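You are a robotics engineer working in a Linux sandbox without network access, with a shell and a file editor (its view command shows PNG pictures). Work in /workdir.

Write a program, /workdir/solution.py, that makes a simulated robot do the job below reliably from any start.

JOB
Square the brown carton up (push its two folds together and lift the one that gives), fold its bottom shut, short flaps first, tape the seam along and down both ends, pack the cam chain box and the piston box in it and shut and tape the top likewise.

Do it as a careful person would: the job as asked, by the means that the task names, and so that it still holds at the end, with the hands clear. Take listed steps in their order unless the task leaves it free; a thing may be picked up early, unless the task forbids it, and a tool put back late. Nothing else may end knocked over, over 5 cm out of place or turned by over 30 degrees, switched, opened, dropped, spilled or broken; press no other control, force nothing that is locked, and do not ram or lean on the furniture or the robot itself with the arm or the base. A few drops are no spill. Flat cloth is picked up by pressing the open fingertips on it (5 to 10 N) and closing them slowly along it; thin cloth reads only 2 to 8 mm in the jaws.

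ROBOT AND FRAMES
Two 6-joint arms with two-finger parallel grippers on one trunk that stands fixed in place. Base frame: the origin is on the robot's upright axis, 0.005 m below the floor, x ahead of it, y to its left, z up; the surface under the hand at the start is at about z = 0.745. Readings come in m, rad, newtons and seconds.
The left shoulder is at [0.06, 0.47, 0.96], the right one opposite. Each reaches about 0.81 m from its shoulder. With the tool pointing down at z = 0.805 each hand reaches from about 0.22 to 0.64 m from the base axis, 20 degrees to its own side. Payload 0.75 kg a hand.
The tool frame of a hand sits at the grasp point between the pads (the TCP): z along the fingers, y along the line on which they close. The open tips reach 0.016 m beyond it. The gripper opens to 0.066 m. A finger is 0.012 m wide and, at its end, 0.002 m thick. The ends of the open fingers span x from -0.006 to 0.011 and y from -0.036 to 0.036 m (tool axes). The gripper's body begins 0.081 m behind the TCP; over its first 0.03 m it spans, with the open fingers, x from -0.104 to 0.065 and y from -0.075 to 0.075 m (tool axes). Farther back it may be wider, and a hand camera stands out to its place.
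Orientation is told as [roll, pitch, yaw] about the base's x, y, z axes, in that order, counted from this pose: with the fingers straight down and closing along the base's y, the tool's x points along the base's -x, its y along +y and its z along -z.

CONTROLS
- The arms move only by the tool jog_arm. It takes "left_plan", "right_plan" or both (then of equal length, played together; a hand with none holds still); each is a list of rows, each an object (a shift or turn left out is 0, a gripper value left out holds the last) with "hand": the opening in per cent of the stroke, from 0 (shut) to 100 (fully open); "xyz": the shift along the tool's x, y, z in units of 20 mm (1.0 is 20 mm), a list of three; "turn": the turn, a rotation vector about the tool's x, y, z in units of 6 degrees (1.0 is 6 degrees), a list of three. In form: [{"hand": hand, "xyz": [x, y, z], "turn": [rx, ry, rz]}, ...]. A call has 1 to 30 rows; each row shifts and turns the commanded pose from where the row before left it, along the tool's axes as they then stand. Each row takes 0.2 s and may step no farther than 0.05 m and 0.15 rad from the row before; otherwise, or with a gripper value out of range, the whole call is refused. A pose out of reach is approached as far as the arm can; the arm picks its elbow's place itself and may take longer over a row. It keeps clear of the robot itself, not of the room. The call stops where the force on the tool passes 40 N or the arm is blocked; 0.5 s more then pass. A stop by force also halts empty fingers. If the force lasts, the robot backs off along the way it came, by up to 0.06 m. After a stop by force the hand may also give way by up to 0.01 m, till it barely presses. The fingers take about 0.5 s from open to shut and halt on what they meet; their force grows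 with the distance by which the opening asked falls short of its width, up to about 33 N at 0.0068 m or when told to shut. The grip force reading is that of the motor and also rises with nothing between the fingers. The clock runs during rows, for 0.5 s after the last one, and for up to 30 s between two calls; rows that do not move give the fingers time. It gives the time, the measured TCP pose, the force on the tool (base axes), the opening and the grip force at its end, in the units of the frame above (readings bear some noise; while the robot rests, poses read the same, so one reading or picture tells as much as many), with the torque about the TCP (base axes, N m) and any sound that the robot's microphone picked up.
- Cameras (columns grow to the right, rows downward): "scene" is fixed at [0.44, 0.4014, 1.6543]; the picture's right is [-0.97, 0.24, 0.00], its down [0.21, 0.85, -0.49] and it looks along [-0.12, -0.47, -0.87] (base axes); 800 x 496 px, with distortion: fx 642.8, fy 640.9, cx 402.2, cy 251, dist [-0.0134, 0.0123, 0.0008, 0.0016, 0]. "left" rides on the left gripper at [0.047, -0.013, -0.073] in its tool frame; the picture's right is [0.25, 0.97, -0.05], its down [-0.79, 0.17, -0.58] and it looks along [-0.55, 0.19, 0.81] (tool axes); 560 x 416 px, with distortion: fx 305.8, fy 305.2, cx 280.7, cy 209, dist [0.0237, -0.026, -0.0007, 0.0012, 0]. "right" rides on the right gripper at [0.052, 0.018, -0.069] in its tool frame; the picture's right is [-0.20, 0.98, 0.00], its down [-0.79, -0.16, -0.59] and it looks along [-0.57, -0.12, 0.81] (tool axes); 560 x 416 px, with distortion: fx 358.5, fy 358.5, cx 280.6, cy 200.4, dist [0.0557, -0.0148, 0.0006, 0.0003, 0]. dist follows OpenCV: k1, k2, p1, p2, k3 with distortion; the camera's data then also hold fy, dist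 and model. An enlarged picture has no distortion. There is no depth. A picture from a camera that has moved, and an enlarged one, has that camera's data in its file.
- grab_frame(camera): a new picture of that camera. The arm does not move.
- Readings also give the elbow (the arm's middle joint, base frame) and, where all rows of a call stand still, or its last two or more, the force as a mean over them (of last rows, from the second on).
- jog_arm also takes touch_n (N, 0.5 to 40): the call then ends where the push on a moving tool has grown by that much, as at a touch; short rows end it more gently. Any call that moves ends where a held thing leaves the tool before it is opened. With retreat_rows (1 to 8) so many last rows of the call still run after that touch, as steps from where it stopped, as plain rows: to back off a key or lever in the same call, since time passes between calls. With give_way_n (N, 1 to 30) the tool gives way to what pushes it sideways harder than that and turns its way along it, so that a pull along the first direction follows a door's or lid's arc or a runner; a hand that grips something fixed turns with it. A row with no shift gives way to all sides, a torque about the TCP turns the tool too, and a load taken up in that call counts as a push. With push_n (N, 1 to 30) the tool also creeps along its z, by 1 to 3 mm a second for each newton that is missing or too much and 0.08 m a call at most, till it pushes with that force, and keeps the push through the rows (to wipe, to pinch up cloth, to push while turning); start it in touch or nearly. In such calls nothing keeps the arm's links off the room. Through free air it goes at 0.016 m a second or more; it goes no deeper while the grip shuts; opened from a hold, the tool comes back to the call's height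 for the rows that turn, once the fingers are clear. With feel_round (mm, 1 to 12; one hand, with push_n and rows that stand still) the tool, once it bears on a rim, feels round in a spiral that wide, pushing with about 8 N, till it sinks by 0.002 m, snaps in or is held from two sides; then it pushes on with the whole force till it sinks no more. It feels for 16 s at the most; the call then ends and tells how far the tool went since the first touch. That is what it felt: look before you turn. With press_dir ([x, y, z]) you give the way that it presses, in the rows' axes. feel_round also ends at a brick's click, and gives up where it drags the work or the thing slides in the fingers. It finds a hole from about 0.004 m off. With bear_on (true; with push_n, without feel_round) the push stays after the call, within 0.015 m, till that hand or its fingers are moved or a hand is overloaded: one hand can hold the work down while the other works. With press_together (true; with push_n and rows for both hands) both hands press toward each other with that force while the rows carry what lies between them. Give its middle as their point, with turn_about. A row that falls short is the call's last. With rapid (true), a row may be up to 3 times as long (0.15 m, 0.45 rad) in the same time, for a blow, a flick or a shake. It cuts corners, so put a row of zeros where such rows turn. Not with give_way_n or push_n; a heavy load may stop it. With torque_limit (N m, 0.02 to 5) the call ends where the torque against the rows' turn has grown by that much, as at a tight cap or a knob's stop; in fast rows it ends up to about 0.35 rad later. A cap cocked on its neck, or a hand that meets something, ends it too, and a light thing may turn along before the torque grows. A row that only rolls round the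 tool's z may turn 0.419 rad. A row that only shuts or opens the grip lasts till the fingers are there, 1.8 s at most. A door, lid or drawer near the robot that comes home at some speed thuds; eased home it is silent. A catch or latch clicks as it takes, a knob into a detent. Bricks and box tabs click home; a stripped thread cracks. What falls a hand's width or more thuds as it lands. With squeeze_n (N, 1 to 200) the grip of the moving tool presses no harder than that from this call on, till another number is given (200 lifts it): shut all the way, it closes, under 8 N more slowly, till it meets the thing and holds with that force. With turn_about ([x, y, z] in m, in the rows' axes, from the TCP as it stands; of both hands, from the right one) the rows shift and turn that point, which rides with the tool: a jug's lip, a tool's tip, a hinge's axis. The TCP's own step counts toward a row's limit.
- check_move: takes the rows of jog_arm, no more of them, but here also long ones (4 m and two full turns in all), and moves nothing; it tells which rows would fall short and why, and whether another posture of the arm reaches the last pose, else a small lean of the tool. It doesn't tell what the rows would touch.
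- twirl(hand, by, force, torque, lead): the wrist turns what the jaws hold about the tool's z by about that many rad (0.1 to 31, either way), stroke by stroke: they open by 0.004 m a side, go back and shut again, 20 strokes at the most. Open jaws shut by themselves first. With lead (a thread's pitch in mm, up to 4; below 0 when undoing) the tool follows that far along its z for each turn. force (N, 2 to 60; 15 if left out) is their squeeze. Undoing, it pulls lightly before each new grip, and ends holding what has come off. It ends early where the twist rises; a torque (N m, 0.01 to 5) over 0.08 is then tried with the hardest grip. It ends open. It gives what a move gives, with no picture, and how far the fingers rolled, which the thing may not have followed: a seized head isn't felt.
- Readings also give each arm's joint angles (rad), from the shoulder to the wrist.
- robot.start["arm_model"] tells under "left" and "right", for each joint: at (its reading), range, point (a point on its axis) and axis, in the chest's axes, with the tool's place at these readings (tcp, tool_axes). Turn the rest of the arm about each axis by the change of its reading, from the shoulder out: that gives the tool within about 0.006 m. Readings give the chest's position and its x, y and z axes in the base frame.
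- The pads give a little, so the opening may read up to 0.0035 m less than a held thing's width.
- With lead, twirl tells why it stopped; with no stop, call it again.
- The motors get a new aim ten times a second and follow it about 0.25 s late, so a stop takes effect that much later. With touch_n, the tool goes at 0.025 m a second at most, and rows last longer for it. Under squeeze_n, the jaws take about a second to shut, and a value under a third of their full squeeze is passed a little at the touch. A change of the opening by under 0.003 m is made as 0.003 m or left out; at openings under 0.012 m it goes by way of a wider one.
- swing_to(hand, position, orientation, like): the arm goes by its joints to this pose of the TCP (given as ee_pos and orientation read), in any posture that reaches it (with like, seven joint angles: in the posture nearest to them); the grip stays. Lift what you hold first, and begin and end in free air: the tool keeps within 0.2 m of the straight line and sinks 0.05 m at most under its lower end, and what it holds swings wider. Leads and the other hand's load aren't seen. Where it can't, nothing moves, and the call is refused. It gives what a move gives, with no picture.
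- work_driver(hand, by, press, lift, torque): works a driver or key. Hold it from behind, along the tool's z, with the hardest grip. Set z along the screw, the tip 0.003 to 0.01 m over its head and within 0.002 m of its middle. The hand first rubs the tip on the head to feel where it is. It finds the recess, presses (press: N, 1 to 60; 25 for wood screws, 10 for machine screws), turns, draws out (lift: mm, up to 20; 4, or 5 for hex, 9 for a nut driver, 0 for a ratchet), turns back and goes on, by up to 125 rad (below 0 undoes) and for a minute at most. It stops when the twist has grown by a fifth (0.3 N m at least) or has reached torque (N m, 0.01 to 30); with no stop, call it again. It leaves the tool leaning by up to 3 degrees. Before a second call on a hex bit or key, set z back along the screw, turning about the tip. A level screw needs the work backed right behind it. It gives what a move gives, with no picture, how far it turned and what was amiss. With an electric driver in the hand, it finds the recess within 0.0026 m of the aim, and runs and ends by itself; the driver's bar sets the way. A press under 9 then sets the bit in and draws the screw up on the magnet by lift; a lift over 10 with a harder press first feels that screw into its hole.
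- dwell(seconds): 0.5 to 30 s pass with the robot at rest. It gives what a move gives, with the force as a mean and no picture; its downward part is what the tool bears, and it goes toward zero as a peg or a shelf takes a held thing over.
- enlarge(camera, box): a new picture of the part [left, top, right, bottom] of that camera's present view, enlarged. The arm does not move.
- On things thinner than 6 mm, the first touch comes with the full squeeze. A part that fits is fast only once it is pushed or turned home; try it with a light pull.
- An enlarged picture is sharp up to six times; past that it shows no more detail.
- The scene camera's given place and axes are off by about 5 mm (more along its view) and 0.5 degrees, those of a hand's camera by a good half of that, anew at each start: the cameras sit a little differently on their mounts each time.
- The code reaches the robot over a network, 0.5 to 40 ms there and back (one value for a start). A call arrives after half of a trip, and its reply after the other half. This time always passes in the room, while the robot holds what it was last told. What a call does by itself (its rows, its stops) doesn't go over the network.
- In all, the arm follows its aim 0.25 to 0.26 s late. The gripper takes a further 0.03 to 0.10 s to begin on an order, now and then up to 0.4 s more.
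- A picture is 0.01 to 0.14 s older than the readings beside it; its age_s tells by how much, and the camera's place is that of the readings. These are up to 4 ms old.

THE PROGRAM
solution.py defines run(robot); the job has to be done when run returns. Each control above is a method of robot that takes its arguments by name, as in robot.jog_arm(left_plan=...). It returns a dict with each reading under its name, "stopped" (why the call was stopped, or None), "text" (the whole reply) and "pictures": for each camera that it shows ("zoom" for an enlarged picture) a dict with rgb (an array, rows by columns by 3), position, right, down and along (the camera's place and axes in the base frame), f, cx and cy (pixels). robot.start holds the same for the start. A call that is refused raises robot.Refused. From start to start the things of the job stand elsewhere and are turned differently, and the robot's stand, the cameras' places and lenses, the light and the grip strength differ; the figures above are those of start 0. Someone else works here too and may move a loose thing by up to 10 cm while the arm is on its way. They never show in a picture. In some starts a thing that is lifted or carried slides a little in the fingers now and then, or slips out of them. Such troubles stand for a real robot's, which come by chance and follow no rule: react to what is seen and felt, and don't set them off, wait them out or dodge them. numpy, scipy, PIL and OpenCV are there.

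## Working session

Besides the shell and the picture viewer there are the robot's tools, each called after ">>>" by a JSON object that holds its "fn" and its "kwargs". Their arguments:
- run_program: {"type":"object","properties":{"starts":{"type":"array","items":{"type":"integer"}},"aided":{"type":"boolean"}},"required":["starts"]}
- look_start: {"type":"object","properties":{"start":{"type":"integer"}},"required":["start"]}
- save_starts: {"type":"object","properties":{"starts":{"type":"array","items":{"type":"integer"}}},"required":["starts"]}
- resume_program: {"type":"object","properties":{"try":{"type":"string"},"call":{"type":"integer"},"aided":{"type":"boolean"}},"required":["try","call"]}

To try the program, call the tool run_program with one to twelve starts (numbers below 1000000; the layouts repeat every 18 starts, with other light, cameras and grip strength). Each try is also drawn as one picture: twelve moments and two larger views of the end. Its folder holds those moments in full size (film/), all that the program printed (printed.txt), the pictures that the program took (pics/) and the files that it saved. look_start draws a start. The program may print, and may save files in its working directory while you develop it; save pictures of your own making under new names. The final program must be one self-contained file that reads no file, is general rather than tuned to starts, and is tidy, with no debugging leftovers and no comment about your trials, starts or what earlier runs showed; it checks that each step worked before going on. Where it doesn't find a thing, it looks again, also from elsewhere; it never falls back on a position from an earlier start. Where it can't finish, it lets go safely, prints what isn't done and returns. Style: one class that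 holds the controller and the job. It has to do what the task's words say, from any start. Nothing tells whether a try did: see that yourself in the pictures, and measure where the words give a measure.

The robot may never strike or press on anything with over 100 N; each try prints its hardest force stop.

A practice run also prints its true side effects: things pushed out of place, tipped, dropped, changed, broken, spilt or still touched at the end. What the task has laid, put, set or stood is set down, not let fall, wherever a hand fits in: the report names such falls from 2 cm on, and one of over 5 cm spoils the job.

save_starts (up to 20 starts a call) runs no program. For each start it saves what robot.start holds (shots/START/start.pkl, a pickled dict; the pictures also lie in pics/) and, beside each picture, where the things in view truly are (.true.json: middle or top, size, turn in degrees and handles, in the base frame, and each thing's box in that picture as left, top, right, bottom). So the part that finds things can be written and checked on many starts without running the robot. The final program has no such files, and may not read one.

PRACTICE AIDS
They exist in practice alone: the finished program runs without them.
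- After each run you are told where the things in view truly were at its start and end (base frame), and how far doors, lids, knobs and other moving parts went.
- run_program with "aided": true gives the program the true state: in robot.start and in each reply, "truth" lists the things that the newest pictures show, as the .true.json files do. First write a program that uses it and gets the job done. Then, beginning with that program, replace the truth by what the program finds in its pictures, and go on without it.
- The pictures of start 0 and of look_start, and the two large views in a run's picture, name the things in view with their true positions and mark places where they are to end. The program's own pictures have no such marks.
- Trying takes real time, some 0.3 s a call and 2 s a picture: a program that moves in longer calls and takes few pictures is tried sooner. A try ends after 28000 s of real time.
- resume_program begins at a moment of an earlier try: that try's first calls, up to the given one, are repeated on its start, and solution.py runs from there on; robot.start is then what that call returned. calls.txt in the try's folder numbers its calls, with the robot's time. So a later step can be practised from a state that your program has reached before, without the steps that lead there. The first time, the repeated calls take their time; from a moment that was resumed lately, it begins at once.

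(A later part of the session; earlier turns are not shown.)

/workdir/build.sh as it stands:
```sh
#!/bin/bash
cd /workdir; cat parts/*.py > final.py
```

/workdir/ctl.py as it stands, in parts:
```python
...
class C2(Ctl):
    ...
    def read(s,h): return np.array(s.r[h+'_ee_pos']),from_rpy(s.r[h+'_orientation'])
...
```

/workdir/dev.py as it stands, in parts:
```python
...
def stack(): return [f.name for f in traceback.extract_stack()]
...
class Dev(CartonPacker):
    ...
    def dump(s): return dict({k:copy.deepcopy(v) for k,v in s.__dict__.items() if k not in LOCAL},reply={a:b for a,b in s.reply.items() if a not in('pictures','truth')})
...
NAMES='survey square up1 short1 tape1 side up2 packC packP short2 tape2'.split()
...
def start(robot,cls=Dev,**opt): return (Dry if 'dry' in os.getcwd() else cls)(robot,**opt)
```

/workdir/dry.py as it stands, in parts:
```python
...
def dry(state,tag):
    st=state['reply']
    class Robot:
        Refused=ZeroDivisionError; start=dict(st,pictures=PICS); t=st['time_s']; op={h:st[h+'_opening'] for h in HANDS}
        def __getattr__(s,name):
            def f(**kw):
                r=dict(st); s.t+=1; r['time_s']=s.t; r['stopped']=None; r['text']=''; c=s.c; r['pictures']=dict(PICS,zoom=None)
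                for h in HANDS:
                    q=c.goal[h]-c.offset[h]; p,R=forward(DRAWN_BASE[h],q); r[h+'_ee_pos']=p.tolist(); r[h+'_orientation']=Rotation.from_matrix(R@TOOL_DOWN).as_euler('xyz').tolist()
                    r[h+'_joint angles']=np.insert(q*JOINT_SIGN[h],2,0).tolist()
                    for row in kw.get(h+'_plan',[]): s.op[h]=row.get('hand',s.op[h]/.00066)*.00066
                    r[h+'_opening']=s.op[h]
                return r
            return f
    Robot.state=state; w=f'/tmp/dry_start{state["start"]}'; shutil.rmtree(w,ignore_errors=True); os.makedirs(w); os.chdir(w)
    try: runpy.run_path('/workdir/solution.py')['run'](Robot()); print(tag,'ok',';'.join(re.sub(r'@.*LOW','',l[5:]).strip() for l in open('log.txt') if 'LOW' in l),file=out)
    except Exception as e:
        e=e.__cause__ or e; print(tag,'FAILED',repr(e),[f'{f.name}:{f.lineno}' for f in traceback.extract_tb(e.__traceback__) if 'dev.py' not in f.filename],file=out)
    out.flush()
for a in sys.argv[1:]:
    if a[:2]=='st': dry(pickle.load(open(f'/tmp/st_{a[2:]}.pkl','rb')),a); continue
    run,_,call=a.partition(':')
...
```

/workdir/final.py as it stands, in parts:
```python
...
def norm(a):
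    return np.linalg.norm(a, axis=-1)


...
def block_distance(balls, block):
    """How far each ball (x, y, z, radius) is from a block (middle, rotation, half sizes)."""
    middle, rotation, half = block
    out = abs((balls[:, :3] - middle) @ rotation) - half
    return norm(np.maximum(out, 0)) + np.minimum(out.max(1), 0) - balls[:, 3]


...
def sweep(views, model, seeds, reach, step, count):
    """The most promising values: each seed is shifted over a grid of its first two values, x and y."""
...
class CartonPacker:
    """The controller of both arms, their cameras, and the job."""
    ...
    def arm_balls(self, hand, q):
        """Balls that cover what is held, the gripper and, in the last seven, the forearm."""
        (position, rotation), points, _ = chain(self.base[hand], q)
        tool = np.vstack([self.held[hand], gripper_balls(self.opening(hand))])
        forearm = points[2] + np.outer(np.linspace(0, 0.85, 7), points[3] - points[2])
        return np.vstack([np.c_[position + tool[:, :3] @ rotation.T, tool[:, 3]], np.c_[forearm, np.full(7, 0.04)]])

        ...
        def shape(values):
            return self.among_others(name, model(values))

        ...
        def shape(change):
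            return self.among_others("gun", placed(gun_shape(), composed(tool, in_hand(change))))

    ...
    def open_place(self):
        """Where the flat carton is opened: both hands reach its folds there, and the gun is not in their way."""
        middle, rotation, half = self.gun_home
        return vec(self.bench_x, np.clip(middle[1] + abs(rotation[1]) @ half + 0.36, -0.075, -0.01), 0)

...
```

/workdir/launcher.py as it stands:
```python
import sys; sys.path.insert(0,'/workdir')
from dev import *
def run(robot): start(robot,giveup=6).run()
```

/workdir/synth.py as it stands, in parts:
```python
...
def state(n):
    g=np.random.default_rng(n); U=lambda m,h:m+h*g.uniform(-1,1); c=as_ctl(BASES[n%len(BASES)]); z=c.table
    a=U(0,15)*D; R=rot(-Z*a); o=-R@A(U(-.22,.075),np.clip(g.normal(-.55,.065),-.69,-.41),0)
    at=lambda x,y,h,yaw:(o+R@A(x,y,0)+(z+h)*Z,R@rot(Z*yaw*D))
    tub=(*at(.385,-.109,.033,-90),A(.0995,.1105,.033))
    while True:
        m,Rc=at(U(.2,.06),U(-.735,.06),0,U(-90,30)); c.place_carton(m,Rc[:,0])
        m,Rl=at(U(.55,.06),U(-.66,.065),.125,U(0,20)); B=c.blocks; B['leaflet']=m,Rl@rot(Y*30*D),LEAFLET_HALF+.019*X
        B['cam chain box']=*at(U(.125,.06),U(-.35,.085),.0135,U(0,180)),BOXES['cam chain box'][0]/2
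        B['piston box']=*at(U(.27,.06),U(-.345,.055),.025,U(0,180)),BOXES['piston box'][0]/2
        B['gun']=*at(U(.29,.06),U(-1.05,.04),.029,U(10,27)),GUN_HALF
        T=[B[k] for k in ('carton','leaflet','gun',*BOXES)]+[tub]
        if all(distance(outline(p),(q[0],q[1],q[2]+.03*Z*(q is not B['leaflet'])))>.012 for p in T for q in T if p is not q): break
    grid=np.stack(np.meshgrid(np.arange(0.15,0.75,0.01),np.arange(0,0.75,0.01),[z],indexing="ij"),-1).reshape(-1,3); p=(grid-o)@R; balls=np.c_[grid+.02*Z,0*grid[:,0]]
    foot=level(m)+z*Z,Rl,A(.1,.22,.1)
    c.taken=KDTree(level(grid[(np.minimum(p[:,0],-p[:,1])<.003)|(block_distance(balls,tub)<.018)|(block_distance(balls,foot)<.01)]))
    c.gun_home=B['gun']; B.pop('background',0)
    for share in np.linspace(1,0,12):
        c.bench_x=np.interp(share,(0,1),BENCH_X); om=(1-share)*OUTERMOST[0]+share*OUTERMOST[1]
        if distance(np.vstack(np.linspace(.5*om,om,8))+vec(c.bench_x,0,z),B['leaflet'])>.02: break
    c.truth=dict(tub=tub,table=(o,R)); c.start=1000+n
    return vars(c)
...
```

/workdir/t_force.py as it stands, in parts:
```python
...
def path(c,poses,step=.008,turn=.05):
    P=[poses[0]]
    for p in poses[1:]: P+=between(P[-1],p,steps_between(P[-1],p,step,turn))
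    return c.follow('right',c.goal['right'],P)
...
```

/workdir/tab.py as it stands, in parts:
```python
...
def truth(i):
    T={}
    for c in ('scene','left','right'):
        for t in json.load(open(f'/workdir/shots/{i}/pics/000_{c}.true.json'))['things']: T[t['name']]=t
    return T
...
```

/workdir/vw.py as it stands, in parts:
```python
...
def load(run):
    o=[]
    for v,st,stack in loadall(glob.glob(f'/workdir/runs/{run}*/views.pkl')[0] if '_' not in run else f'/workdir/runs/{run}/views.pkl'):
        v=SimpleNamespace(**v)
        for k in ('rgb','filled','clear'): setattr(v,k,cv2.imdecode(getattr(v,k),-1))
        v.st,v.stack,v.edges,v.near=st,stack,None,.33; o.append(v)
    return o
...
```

View /workdir/view/a.png

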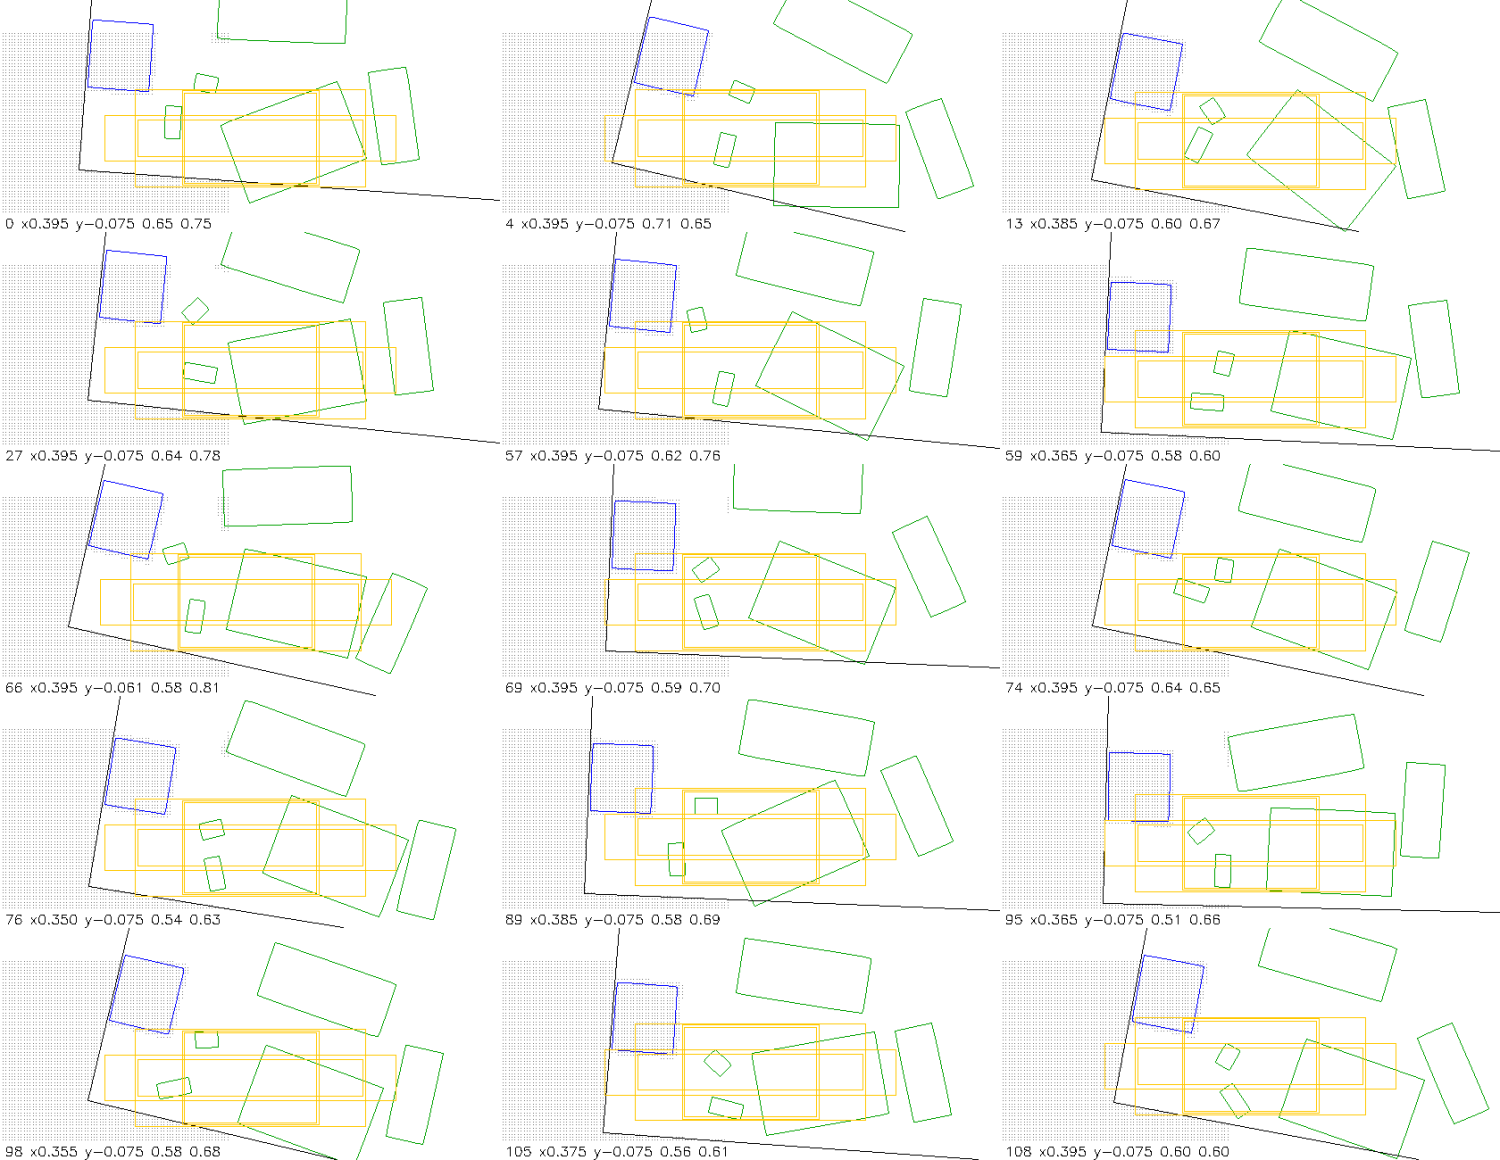

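```bash
cd /workdir; cat tubmon.py; python3 - <<E
s=open('dry.py').read()
s=s.replace("runpy.run_path('/workdir/solution.py')","runpy.run_path(os.environ.get('PROG','/workdir/solution.py'))")
s=s.replace("    if a[:2]=='st':","    if a[:2]=='sy':\n        import synth\n        for n in eval(a[2:]): dry(synth.state(n),str(n))\n        continue\n    if a[:2]=='st':")
open('dry.py','w').write(s)
E
time PROG=/workdir/launcher.py python3 dry.py 'sy(1,2)'
```

```text
import sys; sys.path.insert(0,'/workdir')
from dev import *
import dev
class M(Dry):
    def play(s,paths,grip=None):
        s.watch(paths.get('left',()),'tm'[s.inmove]); CartonPacker.play(s,paths,grip)
    def swing(s,h,q):
        if h=='left': s.watch(np.linspace(s.goal[h],q,15),'s')
        return super().swing(h,q)
    def watch(s,Q,tag):
        t=s.T('tub')
        if not t: return
        b=tblock(t); b=(b[0]+s.gauge,*b[1:])
        for q in Q: s.low[tag]=min(s.low.get(tag,9),block_distance(s.arm_balls('left',q),b).min()-.02)
dev.Dry=M
def run(robot): start(robot).run()
1 ok tape_seam  r.arm:4 l.arm:3;packC  l.deck:-40 l.Fm:-7;packP  l.Fm:4;short2  r.Ft:6;tape_seam  r.arm:4 l.arm:3
2 ok open_folds  r.gun:-2;tape_seam  r.arm:-0 l.arm:-1;side  r.gun:-1;packC  l.Fm:-4;packP  l.Fm:5;short2  r.Ft:5;tape_seam  r.deck:5 r.arm:-1 l.arm:-2
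real	0m24.771s
user	0m24.654s
sys	0m0.147s
```

```bash
cd /workdir; cat > synmon.py <<'E'
"""dry program for synthetic layouts: only unusual clearances are reported"""
import sys; sys.path.insert(0,'/workdir')
from dev import *
import dev
USUAL={'arm':-.006,'Fm':-.006,'Ft':-.003,'deck':.001,'fore':0,'column':0}
class M(Dry):
    def play(s,paths,grip=None):
        s.watch(paths.get('left',())); super().play(paths,grip)
    def watch(s,Q):
        for q in Q: s.low['l.tub']=min(s.low.get('l.tub',9),block_distance(s.arm_balls('left',q),s.truth['tub']).min())
    def mark(s,tag):
        s.low={k:v for k,v in s.low.items() if v<USUAL.get(k[2:],.003)}; super().mark(tag)
dev.Dry=M
def run(robot): start(robot).run()
E
cat > syn.sh <<'E'
#!/bin/bash
# syn.sh 'range(0,120)': dry runs on synthetic layouts, on both CPUs
cd /workdir; export PROG=/workdir/synmon.py OMP_NUM_THREADS=1
python3 dry.py "sylist($1)[0::2]" > /tmp/a0 2>/dev/null & sleep 3; python3 dry.py "sylist($1)[1::2]" > /tmp/a1 2>/dev/null; wait
cat /tmp/a0 /tmp/a1 | sort -n | grep -v "ok $" | sed "s/'dry:[0-9]*', 'run:[0-9]*', 'run:[0-9]*', 'work_through:[0-9]*', 'attempt:[0-9]*', //; s/RuntimeError//; s/'//g"
E
chmod +x syn.sh; time ./syn.sh 'range(90)'
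```

```text
Still running in the background as job /tmp/bash_jobs.1000/ca2f58cc8206 (pid 22773).
```

```bash
cut -c1-200 /tmp/bash_jobs.1000/ca2f58cc8206/stdout | sed 's/\[park_box.*//; s/  */ /g'
```

```text
0 FAILED (the piston box is out of reach) [<lambda>:1751, park_box:1302, pick_box:1241]
1 ok side l.tub:-9;up2 l.tub:3;packC l.deck:-40 l.Fm:-7
2 ok open_folds r.gun:-2;side r.gun:-1
4 FAILED (there is no room for the piston box) [<lambda>:1751, park_box:1301, parking:1295]
5 ok take_gun r.right:-40;tape_seam r.right:-7;put_gun_back r.right:-45;up2 r.deck:-2 l.deck:-2;take_gun r.right:-40;tape_seam r.leaflet:-2 r.right:-4;put_gun_back r.right:-45
6 ok open_folds r.gun:1;side r.gun:-2
7 ok setting l.deck:-27;take_gun r.right:-24;tape_seam r.right:1;put_gun_back r.right:-27;up2 r.deck:-1 l.deck:-1;take_gun r.right:-24;tape_seam r.leaflet:-15;put_gun_back r.right:-27
8 ok setting l.deck:-11;open_folds r.gun:-27;side r.gun:-2;up2 r.gun:-1
9 ok open_folds r.gun:-2
10 ok take_gun r.right:-30;put_gun_back r.right:-35;take_gun r.right:-30;put_gun_back r.right:-35
11 ok side l.tub:-8
12 ok open_folds l.tub:-4;square l.tub:1;side l.tub:-9;up2 l.tub:1
13 FAILED (there is no room for the piston box) [<lambda>:1751, park_box:1301, parking:1295]
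16 FAILED (there is no room for the piston box) [<lambda>:1751, park_box:1301, parking:1295]
17 ok take_gun r.right:-49;tape_seam r.right:-18;put_gun_back r.right:-53;take_gun r.right:-49;put_gun_back r.right:-53
18 FAILED (the left hand has no way to [0.34 0.39 0.86]) [<lambda>:1751, park_box:1305, travel:779]
19 ok side l.tub:-10;up2 l.tub:1;packC l.Fm:-8
22 ok side r.gun:2
24 ok open_folds r.gun:-4;side r.gun:1;packC l.Fm:-8
25 ok packC l.Fm:-7
26 FAILED (the piston box is out of reach) [<lambda>:1751, park_box:1302, pick_box:1241]
27 FAILED (there is no room for the piston box) [<lambda>:1751, park_box:1301, parking:1295]
29 ok packC nolook.l:0
30 FAILED (the left hand has no way to [0.34 0.4 0.86]) [<lambda>:1751, park_box:1305, travel:779]
31 FAILED (the piston box is out of reach) [<lambda>:1751, park_box:1302, pick_box:1241]
32 ok side r.gun:-1
34 ok setting l.deck:-34;open_folds l.tub:-39;square l.tub:-23;up1 l.tub:-35;side l.tub:-10;up2 l.tub:-9;packP l.tub:-2
35 ok take_gun r.right:-2;put_gun_back r.right:-12;take_gun r.right:-2;put_gun_back r.right:-12
36 ok packC l.Fm:-8
37 ok packC l.Fm:-7
41 FAILED (there is no room for the piston box) [<lambda>:1751, park_box:1301, parking:1295]
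42 FAILED (there is no room for the piston box) [<lambda>:1751, park_box:1301, parking:1295]
43 ok open_folds r.gun:-6;packC l.Fm:-8
44 FAILED (the left hand has no way to [0.34 0.4 0.85]) [<lambda>:1751, park_box:1305, travel:779]
45 ok take_gun r.right:-23;put_gun_back r.right:-26;take_gun r.right:-23;put_gun_back r.right:-26
46 FAILED (the piston box is out of reach) [<lambda>:1751, park_box:1302, pick_box:1241]
47 ok tape_seam r.leaflet:1
48 ok packC l.Fm:-8
49 ok open_folds r.gun:0;packC l.Fm:-7
50 ok take_gun r.right:-72;tape_seam r.right:-1;put_gun_back r.right:-78;take_gun r.right:-72;put_gun_back r.right:-78
51 ok take_gun r.right:-80;put_gun_back r.right:-100;take_gun r.right:-80;put_gun_back r.right:-100
53 ok up1 l.tub:-10
54 ok side l.tub:-4
55 ok take_gun r.right:-19;put_gun_back r.deck:1 r.right:-23;take_gun r.right:-19;put_gun_back r.deck:1 r.right:-23
56 FAILED (the piston box is out of reach) [<lambda>:1751, park_box:1302, pick_box:1241]
57 FAILED (there is no room for the piston box) [<lambda>:1751, park_box:1301, parking:1295]
58 ok open_folds r.gun:-27;up1 r.gun:-1;side r.gun:-19;up2 r.gun:-6
59 FAILED (there is no room for the piston box) [<lambda>:1751, park_box:1301, parking:1295]
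60 ok packC l.Fm:-8
61 ok packC l.Fm:-7
63 ok setting l.deck:-24;open_folds r.gun:-16;side r.gun:-1;up2 r.gun:1
65 ok side l.tub:-3
66 FAILED (there is no room for the piston box) [<lambda>:1751, park_box:1301, parking:1295]
67 ok packC l.Fm:-8
68 ok setting l.deck:-8
69 FAILED (there is no room for the piston box) [<lambda>:1751, park_box:1301, parking:1295]
70 ok put_gun_back r.right:-1;side l.tub:-6;put_gun_back r.right:-1
72 ok take_gun r.right:-56;tape_seam r.right:-16;put_gun_back r.right:-60;packC l.Fm:-8;take_gun r.right:-56;put_gun_back r.right:-60
73 ok packC l.Fm:-7
74 FAILED (there is no room for the piston box) [<lambda>:1751, park_box:1301, parking:1295]
75 FAILED (the right hand has no way to [ 0.66 -0.45 0.85]) [shut_and_tape:1724, take_gun:1597, travel:779]
76 FAILED (there is no room for the piston box) [<lambda>:1751, park_box:1301, parking:1295]
77 FAILED (there is no room for the piston box) [<lambda>:1751, park_box:1301, parking:1295]
79 FAILED (the piston box is out of reach) [<lambda>:1751, park_box:1302, pick_box:1241]
80 FAILED (the piston box is out of reach) [<lambda>:1751, park_box:1302, pick_box:1241]
82 FAILED (there is no room for the piston box) [<lambda>:1751, park_box:1301, parking:1295]
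84 ok open_folds r.gun:-27;side r.gun:-1;up2 r.gun:-2
85 ok take_gun r.Ft:-15;put_gun_back r.Fm:-7;packC l.Fm:-7;take_gun r.Ft:-15;put_gun_back r.Fm:-7
87 ok take_gun r.right:-4;put_gun_back r.right:-8;take_gun r.right:-4;put_gun_back r.right:-8
89 FAILED (there is no room for the piston box) [<lambda>:1751, park_box:1301, parking:1295]
```

```bash
cd /workdir; python3 - <<E
s=open('synth.py').read()
s=s.replace("np.clip(g.normal(-.55,.065),-.69,-.41)","(g.normal(-.54,.03) if n%2 else U(-.53,.17))-.4*np.sin(a)")
open('synth.py','w').write(s)
E
cat > sweepmon.py <<'E'
import sys; sys.path.insert(0,'/workdir')
from dev import *
import dev
REC=[]
class M(Dry):
    def play(s,paths,grip=None):
        tag=next((n for n in stack()[::-1] if n in('drag_flat','open_folds','set_creases','quarter_turn','shift_carton','fold_short_flaps','fold_long_flaps','tape_seam','lay_in','pick_box','park_box','take_gun','put_gun_back')),None)
        for h,Q in paths.items():
            if s.inmove: REC.append((tag,NAMES[s.stage],h,np.vstack([s.arm_balls(h,q) for q in Q]),s.bench_x,s.open_place()[1],s.table))
        CartonPacker.play(s,paths,grip)
dev.Dry=M
def run(robot): start(robot).run(); pickle.dump(REC,open('/tmp/sweep.pkl','wb'))
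E
PROG=/workdir/sweepmon.py python3 dry.py 100_start127; python3 - <<E
from dev import *
REC=pickle.load(open('/tmp/sweep.pkl','rb')); bx,oy,z=REC[0][4:]; print(bx,oy)
def hm(B,xs,ys):
    G=np.stack(np.meshgrid(xs,ys,indexing='ij'),-1); H=np.full(G.shape[:2],.099); B=B[B[:,2]-B[:,3]<z+.1]
    for b in B:
        d=np.maximum(norm(G-b[:2])-.005,0); H=np.minimum(H,np.where(d<b[3],b[2]-z-np.sqrt(np.maximum(b[3]**2-d**2,0)),1))
    return H
def show(title,B,xs,ys,y0=0):
    H=hm(B,xs+bx,ys+y0); print(title); print('     '+' '.join(f'{abs(y)*100:2.0f}' for y in ys))
    for x,r in zip(xs,H):
        if r.min()<.085: print(f'{x*100:4.0f} '+' '.join(f'{v*1e3:2.0f}' if v<.085 else ' .' for v in np.maximum(r,0)))
xs=np.arange(.26,-.22,-.02)
for key in (('open_folds',),('quarter_turn',),('shift_carton','fold_short_flaps','fold_long_flaps','tape_seam')):
    show(str(key),np.vstack([r[3] for r in REC if r[0] in key and r[2]=='left']),xs,np.arange(.5,.05,-.02),oy*(key[0]=='open_folds'))
    show(str(key)+' right',np.vstack([r[3] for r in REC if r[0] in key and r[2]=='right']),xs,np.arange(-.2,-.5,-.02),oy*(key[0]=='open_folds'))
E
```

```text
100_start127 ok 
0.395 -0.075
('open_folds',)
     50 48 46 44 42 40 38 36 34 32 30 28 26 24 22 20 18 16 14 12 10  8  6
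  12  .  .  .  .  .  .  .  . 80 69 72 74  .  .  .  .  .  .  .  .  .  .  .
  10  .  .  .  .  .  .  .  . 69 64 66 67 80  .  .  .  .  .  .  .  .  .  .
   8  .  .  .  .  .  .  .  . 74 66 69 70  .  .  .  .  .  .  .  .  .  .  .
   4  .  .  .  .  .  .  .  . 74 63 66 67 80  .  .  .  .  .  .  .  .  .  .
   2  .  .  .  .  .  .  . 26 26 27 43 34 23 19 19  .  .  .  .  .  .  .  .
   0  .  .  .  .  .  .  . 25 25 26 39 38 19  7  6  6  .  .  .  .  .  .  .
  -2  .  .  .  .  .  .  . 30 30 30 47 34 27 30  .  .  .  .  .  .  .  .  .
  -4  .  .  .  .  .  .  .  .  .  . 41 44 46 64  .  .  .  .  .  .  .  .  .
  -6  .  .  .  .  .  .  .  .  .  . 43 46 49 68  .  .  .  .  .  .  .  .  .
('open_folds',) right
     20 22 24 26 28 30 32 34 36 38 40 42 44 46 48
  12  .  .  .  .  . 82 77  .  .  .  .  .  .  .  .
  10  .  .  .  . 80 73 71 76  .  .  .  .  .  .  .
   8  .  .  .  . 82 78 73 81  .  .  .  .  .  .  .
   4  .  .  .  . 79 73 71 81  .  .  .  .  .  .  .
   2 40 32 30 31 41 46 40 33 33  .  .  .  .  .  .
   0 19 19 14 26 45 44 39 32 32  .  .  .  .  .  .
  -2 63 47 43 35 41 50 43 37 37  .  .  .  .  .  .
  -4  . 84 66 57 55 49  .  .  .  .  .  .  .  .  .
  -6  .  . 69 60 59 51  .  .  .  .  .  .  .  .  .
('quarter_turn',)
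     50 48 46 44 42 40 38 36 34 32 30 28 26 24 22 20 18 16 14 12 10  8  6
  14  .  .  .  .  .  .  .  .  .  .  .  . 74 73 81  .  .  .  .  .  .  .  .
  12  .  .  .  .  .  .  .  .  .  .  . 76 66 66 69 83  .  .  .  .  .  .  .
  10  .  .  .  .  .  .  .  .  .  .  . 80 68 67 70  .  .  .  .  .  .  .  .
   8  .  .  .  .  .  .  .  .  .  .  . 82 75 72 75 68  .  .  .  .  .  .  .
   6  .  .  .  .  .  . 81 66 65 69 85 79 69 69 70 63 64 71 74 77  .  .  .
   4  .  .  .  .  .  . 66 57 57 59 66 66 27 20 25 31 44  .  .  .  .  .  .
   2  .  .  .  .  .  . 67 58 57 59 65 57 22 19 20 32 45 49 54  .  .  .  .
   0  .  .  .  .  . 79 64 62 63 67 68 23 19 19 21 31 44 49 54 60  .  .  .
  -2  .  .  .  .  . 67 57 57 57 61 64 23 18 18 21 35 45 50 54 61  .  .  .
  -4  .  .  .  .  . 70 59 57 57 58 65 42 19 19 20 37 43 49 55  .  .  .  .
  -6  .  .  .  .  .  . 66 60 60 62 73 69 66 66 70  . 47  .  .  .  .  .  .
  -8  .  .  .  .  .  .  . 80 80 82 83 80 78 77 84  .  .  .  .  .  .  .  .
 -10  .  .  .  .  .  .  .  .  .  . 80 67 66 67 78  .  .  .  .  .  .  .  .
 -12  .  .  .  .  .  .  .  .  .  . 80 67 66 66 69  .  .  .  .  .  .  .  .
 -14  .  .  .  .  .  .  .  .  .  .  . 74 68 68 71  .  .  .  .  .  .  .  .
('quarter_turn',) right
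     20 22 24 26 28 30 32 34 36 38 40 42 44 46 48
  14  . 81 73 74  .  .  .  .  .  .  .  .  .  .  .
  12 83 69 66 66 76  .  .  .  .  .  .  .  .  .  .
  10  . 70 67 68 80  .  .  .  .  .  .  .  .  .  .
   8 68 75 72 75 82  .  .  .  .  .  .  .  .  .  .
   6 63 70 69 69 79 85 69 65 66 81  .  .  .  .  .
   4 31 25 20 27 66 66 59 57 57 66  .  .  .  .  .
   2 32 20 19 22 57 65 59 57 58 67  .  .  .  .  .
   0 31 19 19 23 61 68 63 62 64 79  .  .  .  .  .
  -2 26 18 18 18 38 62 57 57 57 64  .  .  .  .  .
  -4 34 20 19 19 43 63 58 57 56 60 81  .  .  .  .
  -6  . 70 66 66 69 73 62 60 60 66  .  .  .  .  .
  -8  . 81 77 80 82  . 82 80 80  .  .  .  .  .  .
 -10 78 67 66 67 78  .  .  .  .  .  .  .  .  .  .
 -12 75 67 66 65 69  .  .  .  .  .  .  .  .  .  .
 -14  . 71 68 68 74  .  .  .  .  .  .  .  .  .  .
('shift_carton', 'fold_short_flaps', 'fold_long_flaps', 'tape_seam')
     50 48 46 44 42 40 38 36 34 32 30 28 26 24 22 20 18 16 14 12 10  8  6
  14  .  .  .  .  .  .  .  .  .  .  .  .  .  . 81 81  .  .  .  .  .  .  .
  12  .  .  .  .  .  .  .  .  .  .  .  .  .  . 81 81 82  .  . 79  .  .  .
  10  .  .  .  .  .  .  .  .  .  .  .  .  .  . 82 81  .  .  .  . 80  .  .
   8  .  .  .  .  .  .  .  .  .  .  .  .  .  .  .  .  .  .  .  .  .  . 72
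   6  .  .  .  .  .  .  .  .  .  .  .  .  .  .  .  .  . 83  .  .  .  . 72
   4  .  .  .  .  .  .  .  .  .  .  .  .  .  .  .  .  .  . 85 81  .  .  .
   0  .  .  .  .  .  .  .  .  .  .  .  .  .  .  .  .  .  .  .  .  . 80 80
  -4  .  .  .  .  .  .  .  .  .  .  .  .  .  .  .  .  . 84 83  .  .  .  .
  -6  .  .  .  .  .  .  .  .  .  .  .  .  .  .  .  .  . 81 82  .  .  .  .
  -8  .  .  .  .  .  .  .  .  .  .  .  .  .  .  .  .  . 81 81  .  .  . 84
('shift_carton', 'fold_short_flaps', 'fold_long_flaps', 'tape_seam') right
     20 22 24 26 28 30 32 34 36 38 40 42 44 46 48
  24  .  .  . 73 68  .  .  .  .  .  .  .  .  .  .
  22  .  . 38 28 28 38 68  .  .  .  .  .  .  .  .
  20  . 32 21 16 16 23 40  .  .  .  .  .  .  .  .
  18 42 21 13 11 12 18 33  .  .  . 79 83  .  .  .
  16 37 18 10 10 13 19 35  .  . 70 71 80  .  .  .
  14 42 22 14 12 17 28 50  .  . 72 76  .  .  .  .
  12 38 36 24 22 28 49  .  .  .  .  .  .  .  .  .
  10 39 42 56 50  .  .  .  .  .  .  .  .  .  .  .
   8 45  .  .  . 81 81  .  .  .  .  .  .  .  .  .
   6  .  .  .  . 83 81  .  .  .  .  .  .  .  .  .
   4  .  .  .  . 82 83  .  .  .  .  .  .  .  .  .
   0 81 79  .  .  .  .  .  .  .  .  .  .  .  .  .
  -8 81 81  .  .  .  .  .  .  .  .  .  .  .  .  .
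 -10 81 81  .  .  .  .  .  .  .  .  .  .  .  .  .
 -12  . 84  .  .  .  .  .  .  .  .  .  .  .  .  .
```

```bash
cd /workdir && ls && diff -r parts bak/parts_100
```

```text
__pycache__
bak
brief.py
build.sh
ctl.py
design.py
dev.py
dry.py
ed.py
feas.py
final.py
fit.py
full.py
gauge.py
gauge2.py
gauge3.py
idf.py
idf2.py
job.py
kin.py
last.py
last.sh
launcher.py
layouts.pkl
lib.py
mont.py
parts
pics
runs
sfm.py
shots
sm.sh
solution.py
start0
sweepmon.py
syn.sh
synmon.py
synth.py
t_box.py
t_box2.py
t_cal.py
t_corner.py
t_depth.py
t_find.py
t_flood.py
t_force.py
t_geo.py
t_gres.py
t_grip.py
t_grip0.py
t_lay.py
t_map.py
t_map2.py
t_map3.py
t_packed.py
t_park.py
t_park2.py
t_plan.py
t_scene.py
t_seq.py
t_survey.py
t_sw.py
t_synpark.py
t_tape.py
t_tub.py
t_zone.py
tab.py
tubmon.py
view
vw.py
diff -r parts/20_vision.py bak/parts_100/20_vision.py
251c251
<         """Notes the points to the left of the carton that are not bare table, which ends at the first step in its colour."""
---
>         """Notes the points to the left of the carton at which the views show anything but bare table."""
253,254c253,254
<         loose = [(middle, axes, half + 0.025) for middle, axes, half in (self.blocks[name] for name in ("carton", *BOXES))]
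<         steps = seen = 0
---
>         loose = [(middle, axes, half + 0.015) for middle, axes, half in (self.blocks[name] for name in ("carton", *BOXES))]
>         bare = seen = 0
257c257
<             covered, clear = hidden(view.eye, grid.reshape(-1, 3), loose).reshape(grid.shape[:2]), cv2.erode(lookup(view.clear, pixels), None)
---
>             covered, clear = hidden(view.eye, grid.reshape(-1, 3), loose).reshape(grid.shape[:2]), lookup(view.clear, pixels) > 0
259,263c259,262
<             steps, seen = steps + clear * ~covered * (norm(cv2.morphologyEx(colour, cv2.MORPH_GRADIENT, None)) > 0.1), seen + clear
<         even = cv2.erode(cv2.medianBlur(np.uint8(steps < 0.4 * seen), 3), np.ones((5, 5)))  # narrow gaps in an edge are shut
<         patches = cv2.connectedComponents(even, connectivity=4)[1]
<         bare = patches == np.bincount(patches.ravel(), (even * (grid[..., 1] < 0.25)).ravel()).argmax()
<         self.taken = KDTree(level(grid[cv2.dilate(np.uint8(bare), np.ones((7, 7))) == 0]))
---
>             sample = colour[clear & ~covered & (norm(level(grid) - vec(0.45, 0.15, 0)) < 0.15)]
>             if len(sample) > 100:
>                 bare, seen = bare + (clear & (covered | (norm(colour - np.median(sample, 0)) < 0.17))), seen + clear
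>         self.taken = KDTree(level(grid[cv2.medianBlur(np.uint8(bare <= 0.4 * seen), 3) > 0]))
```

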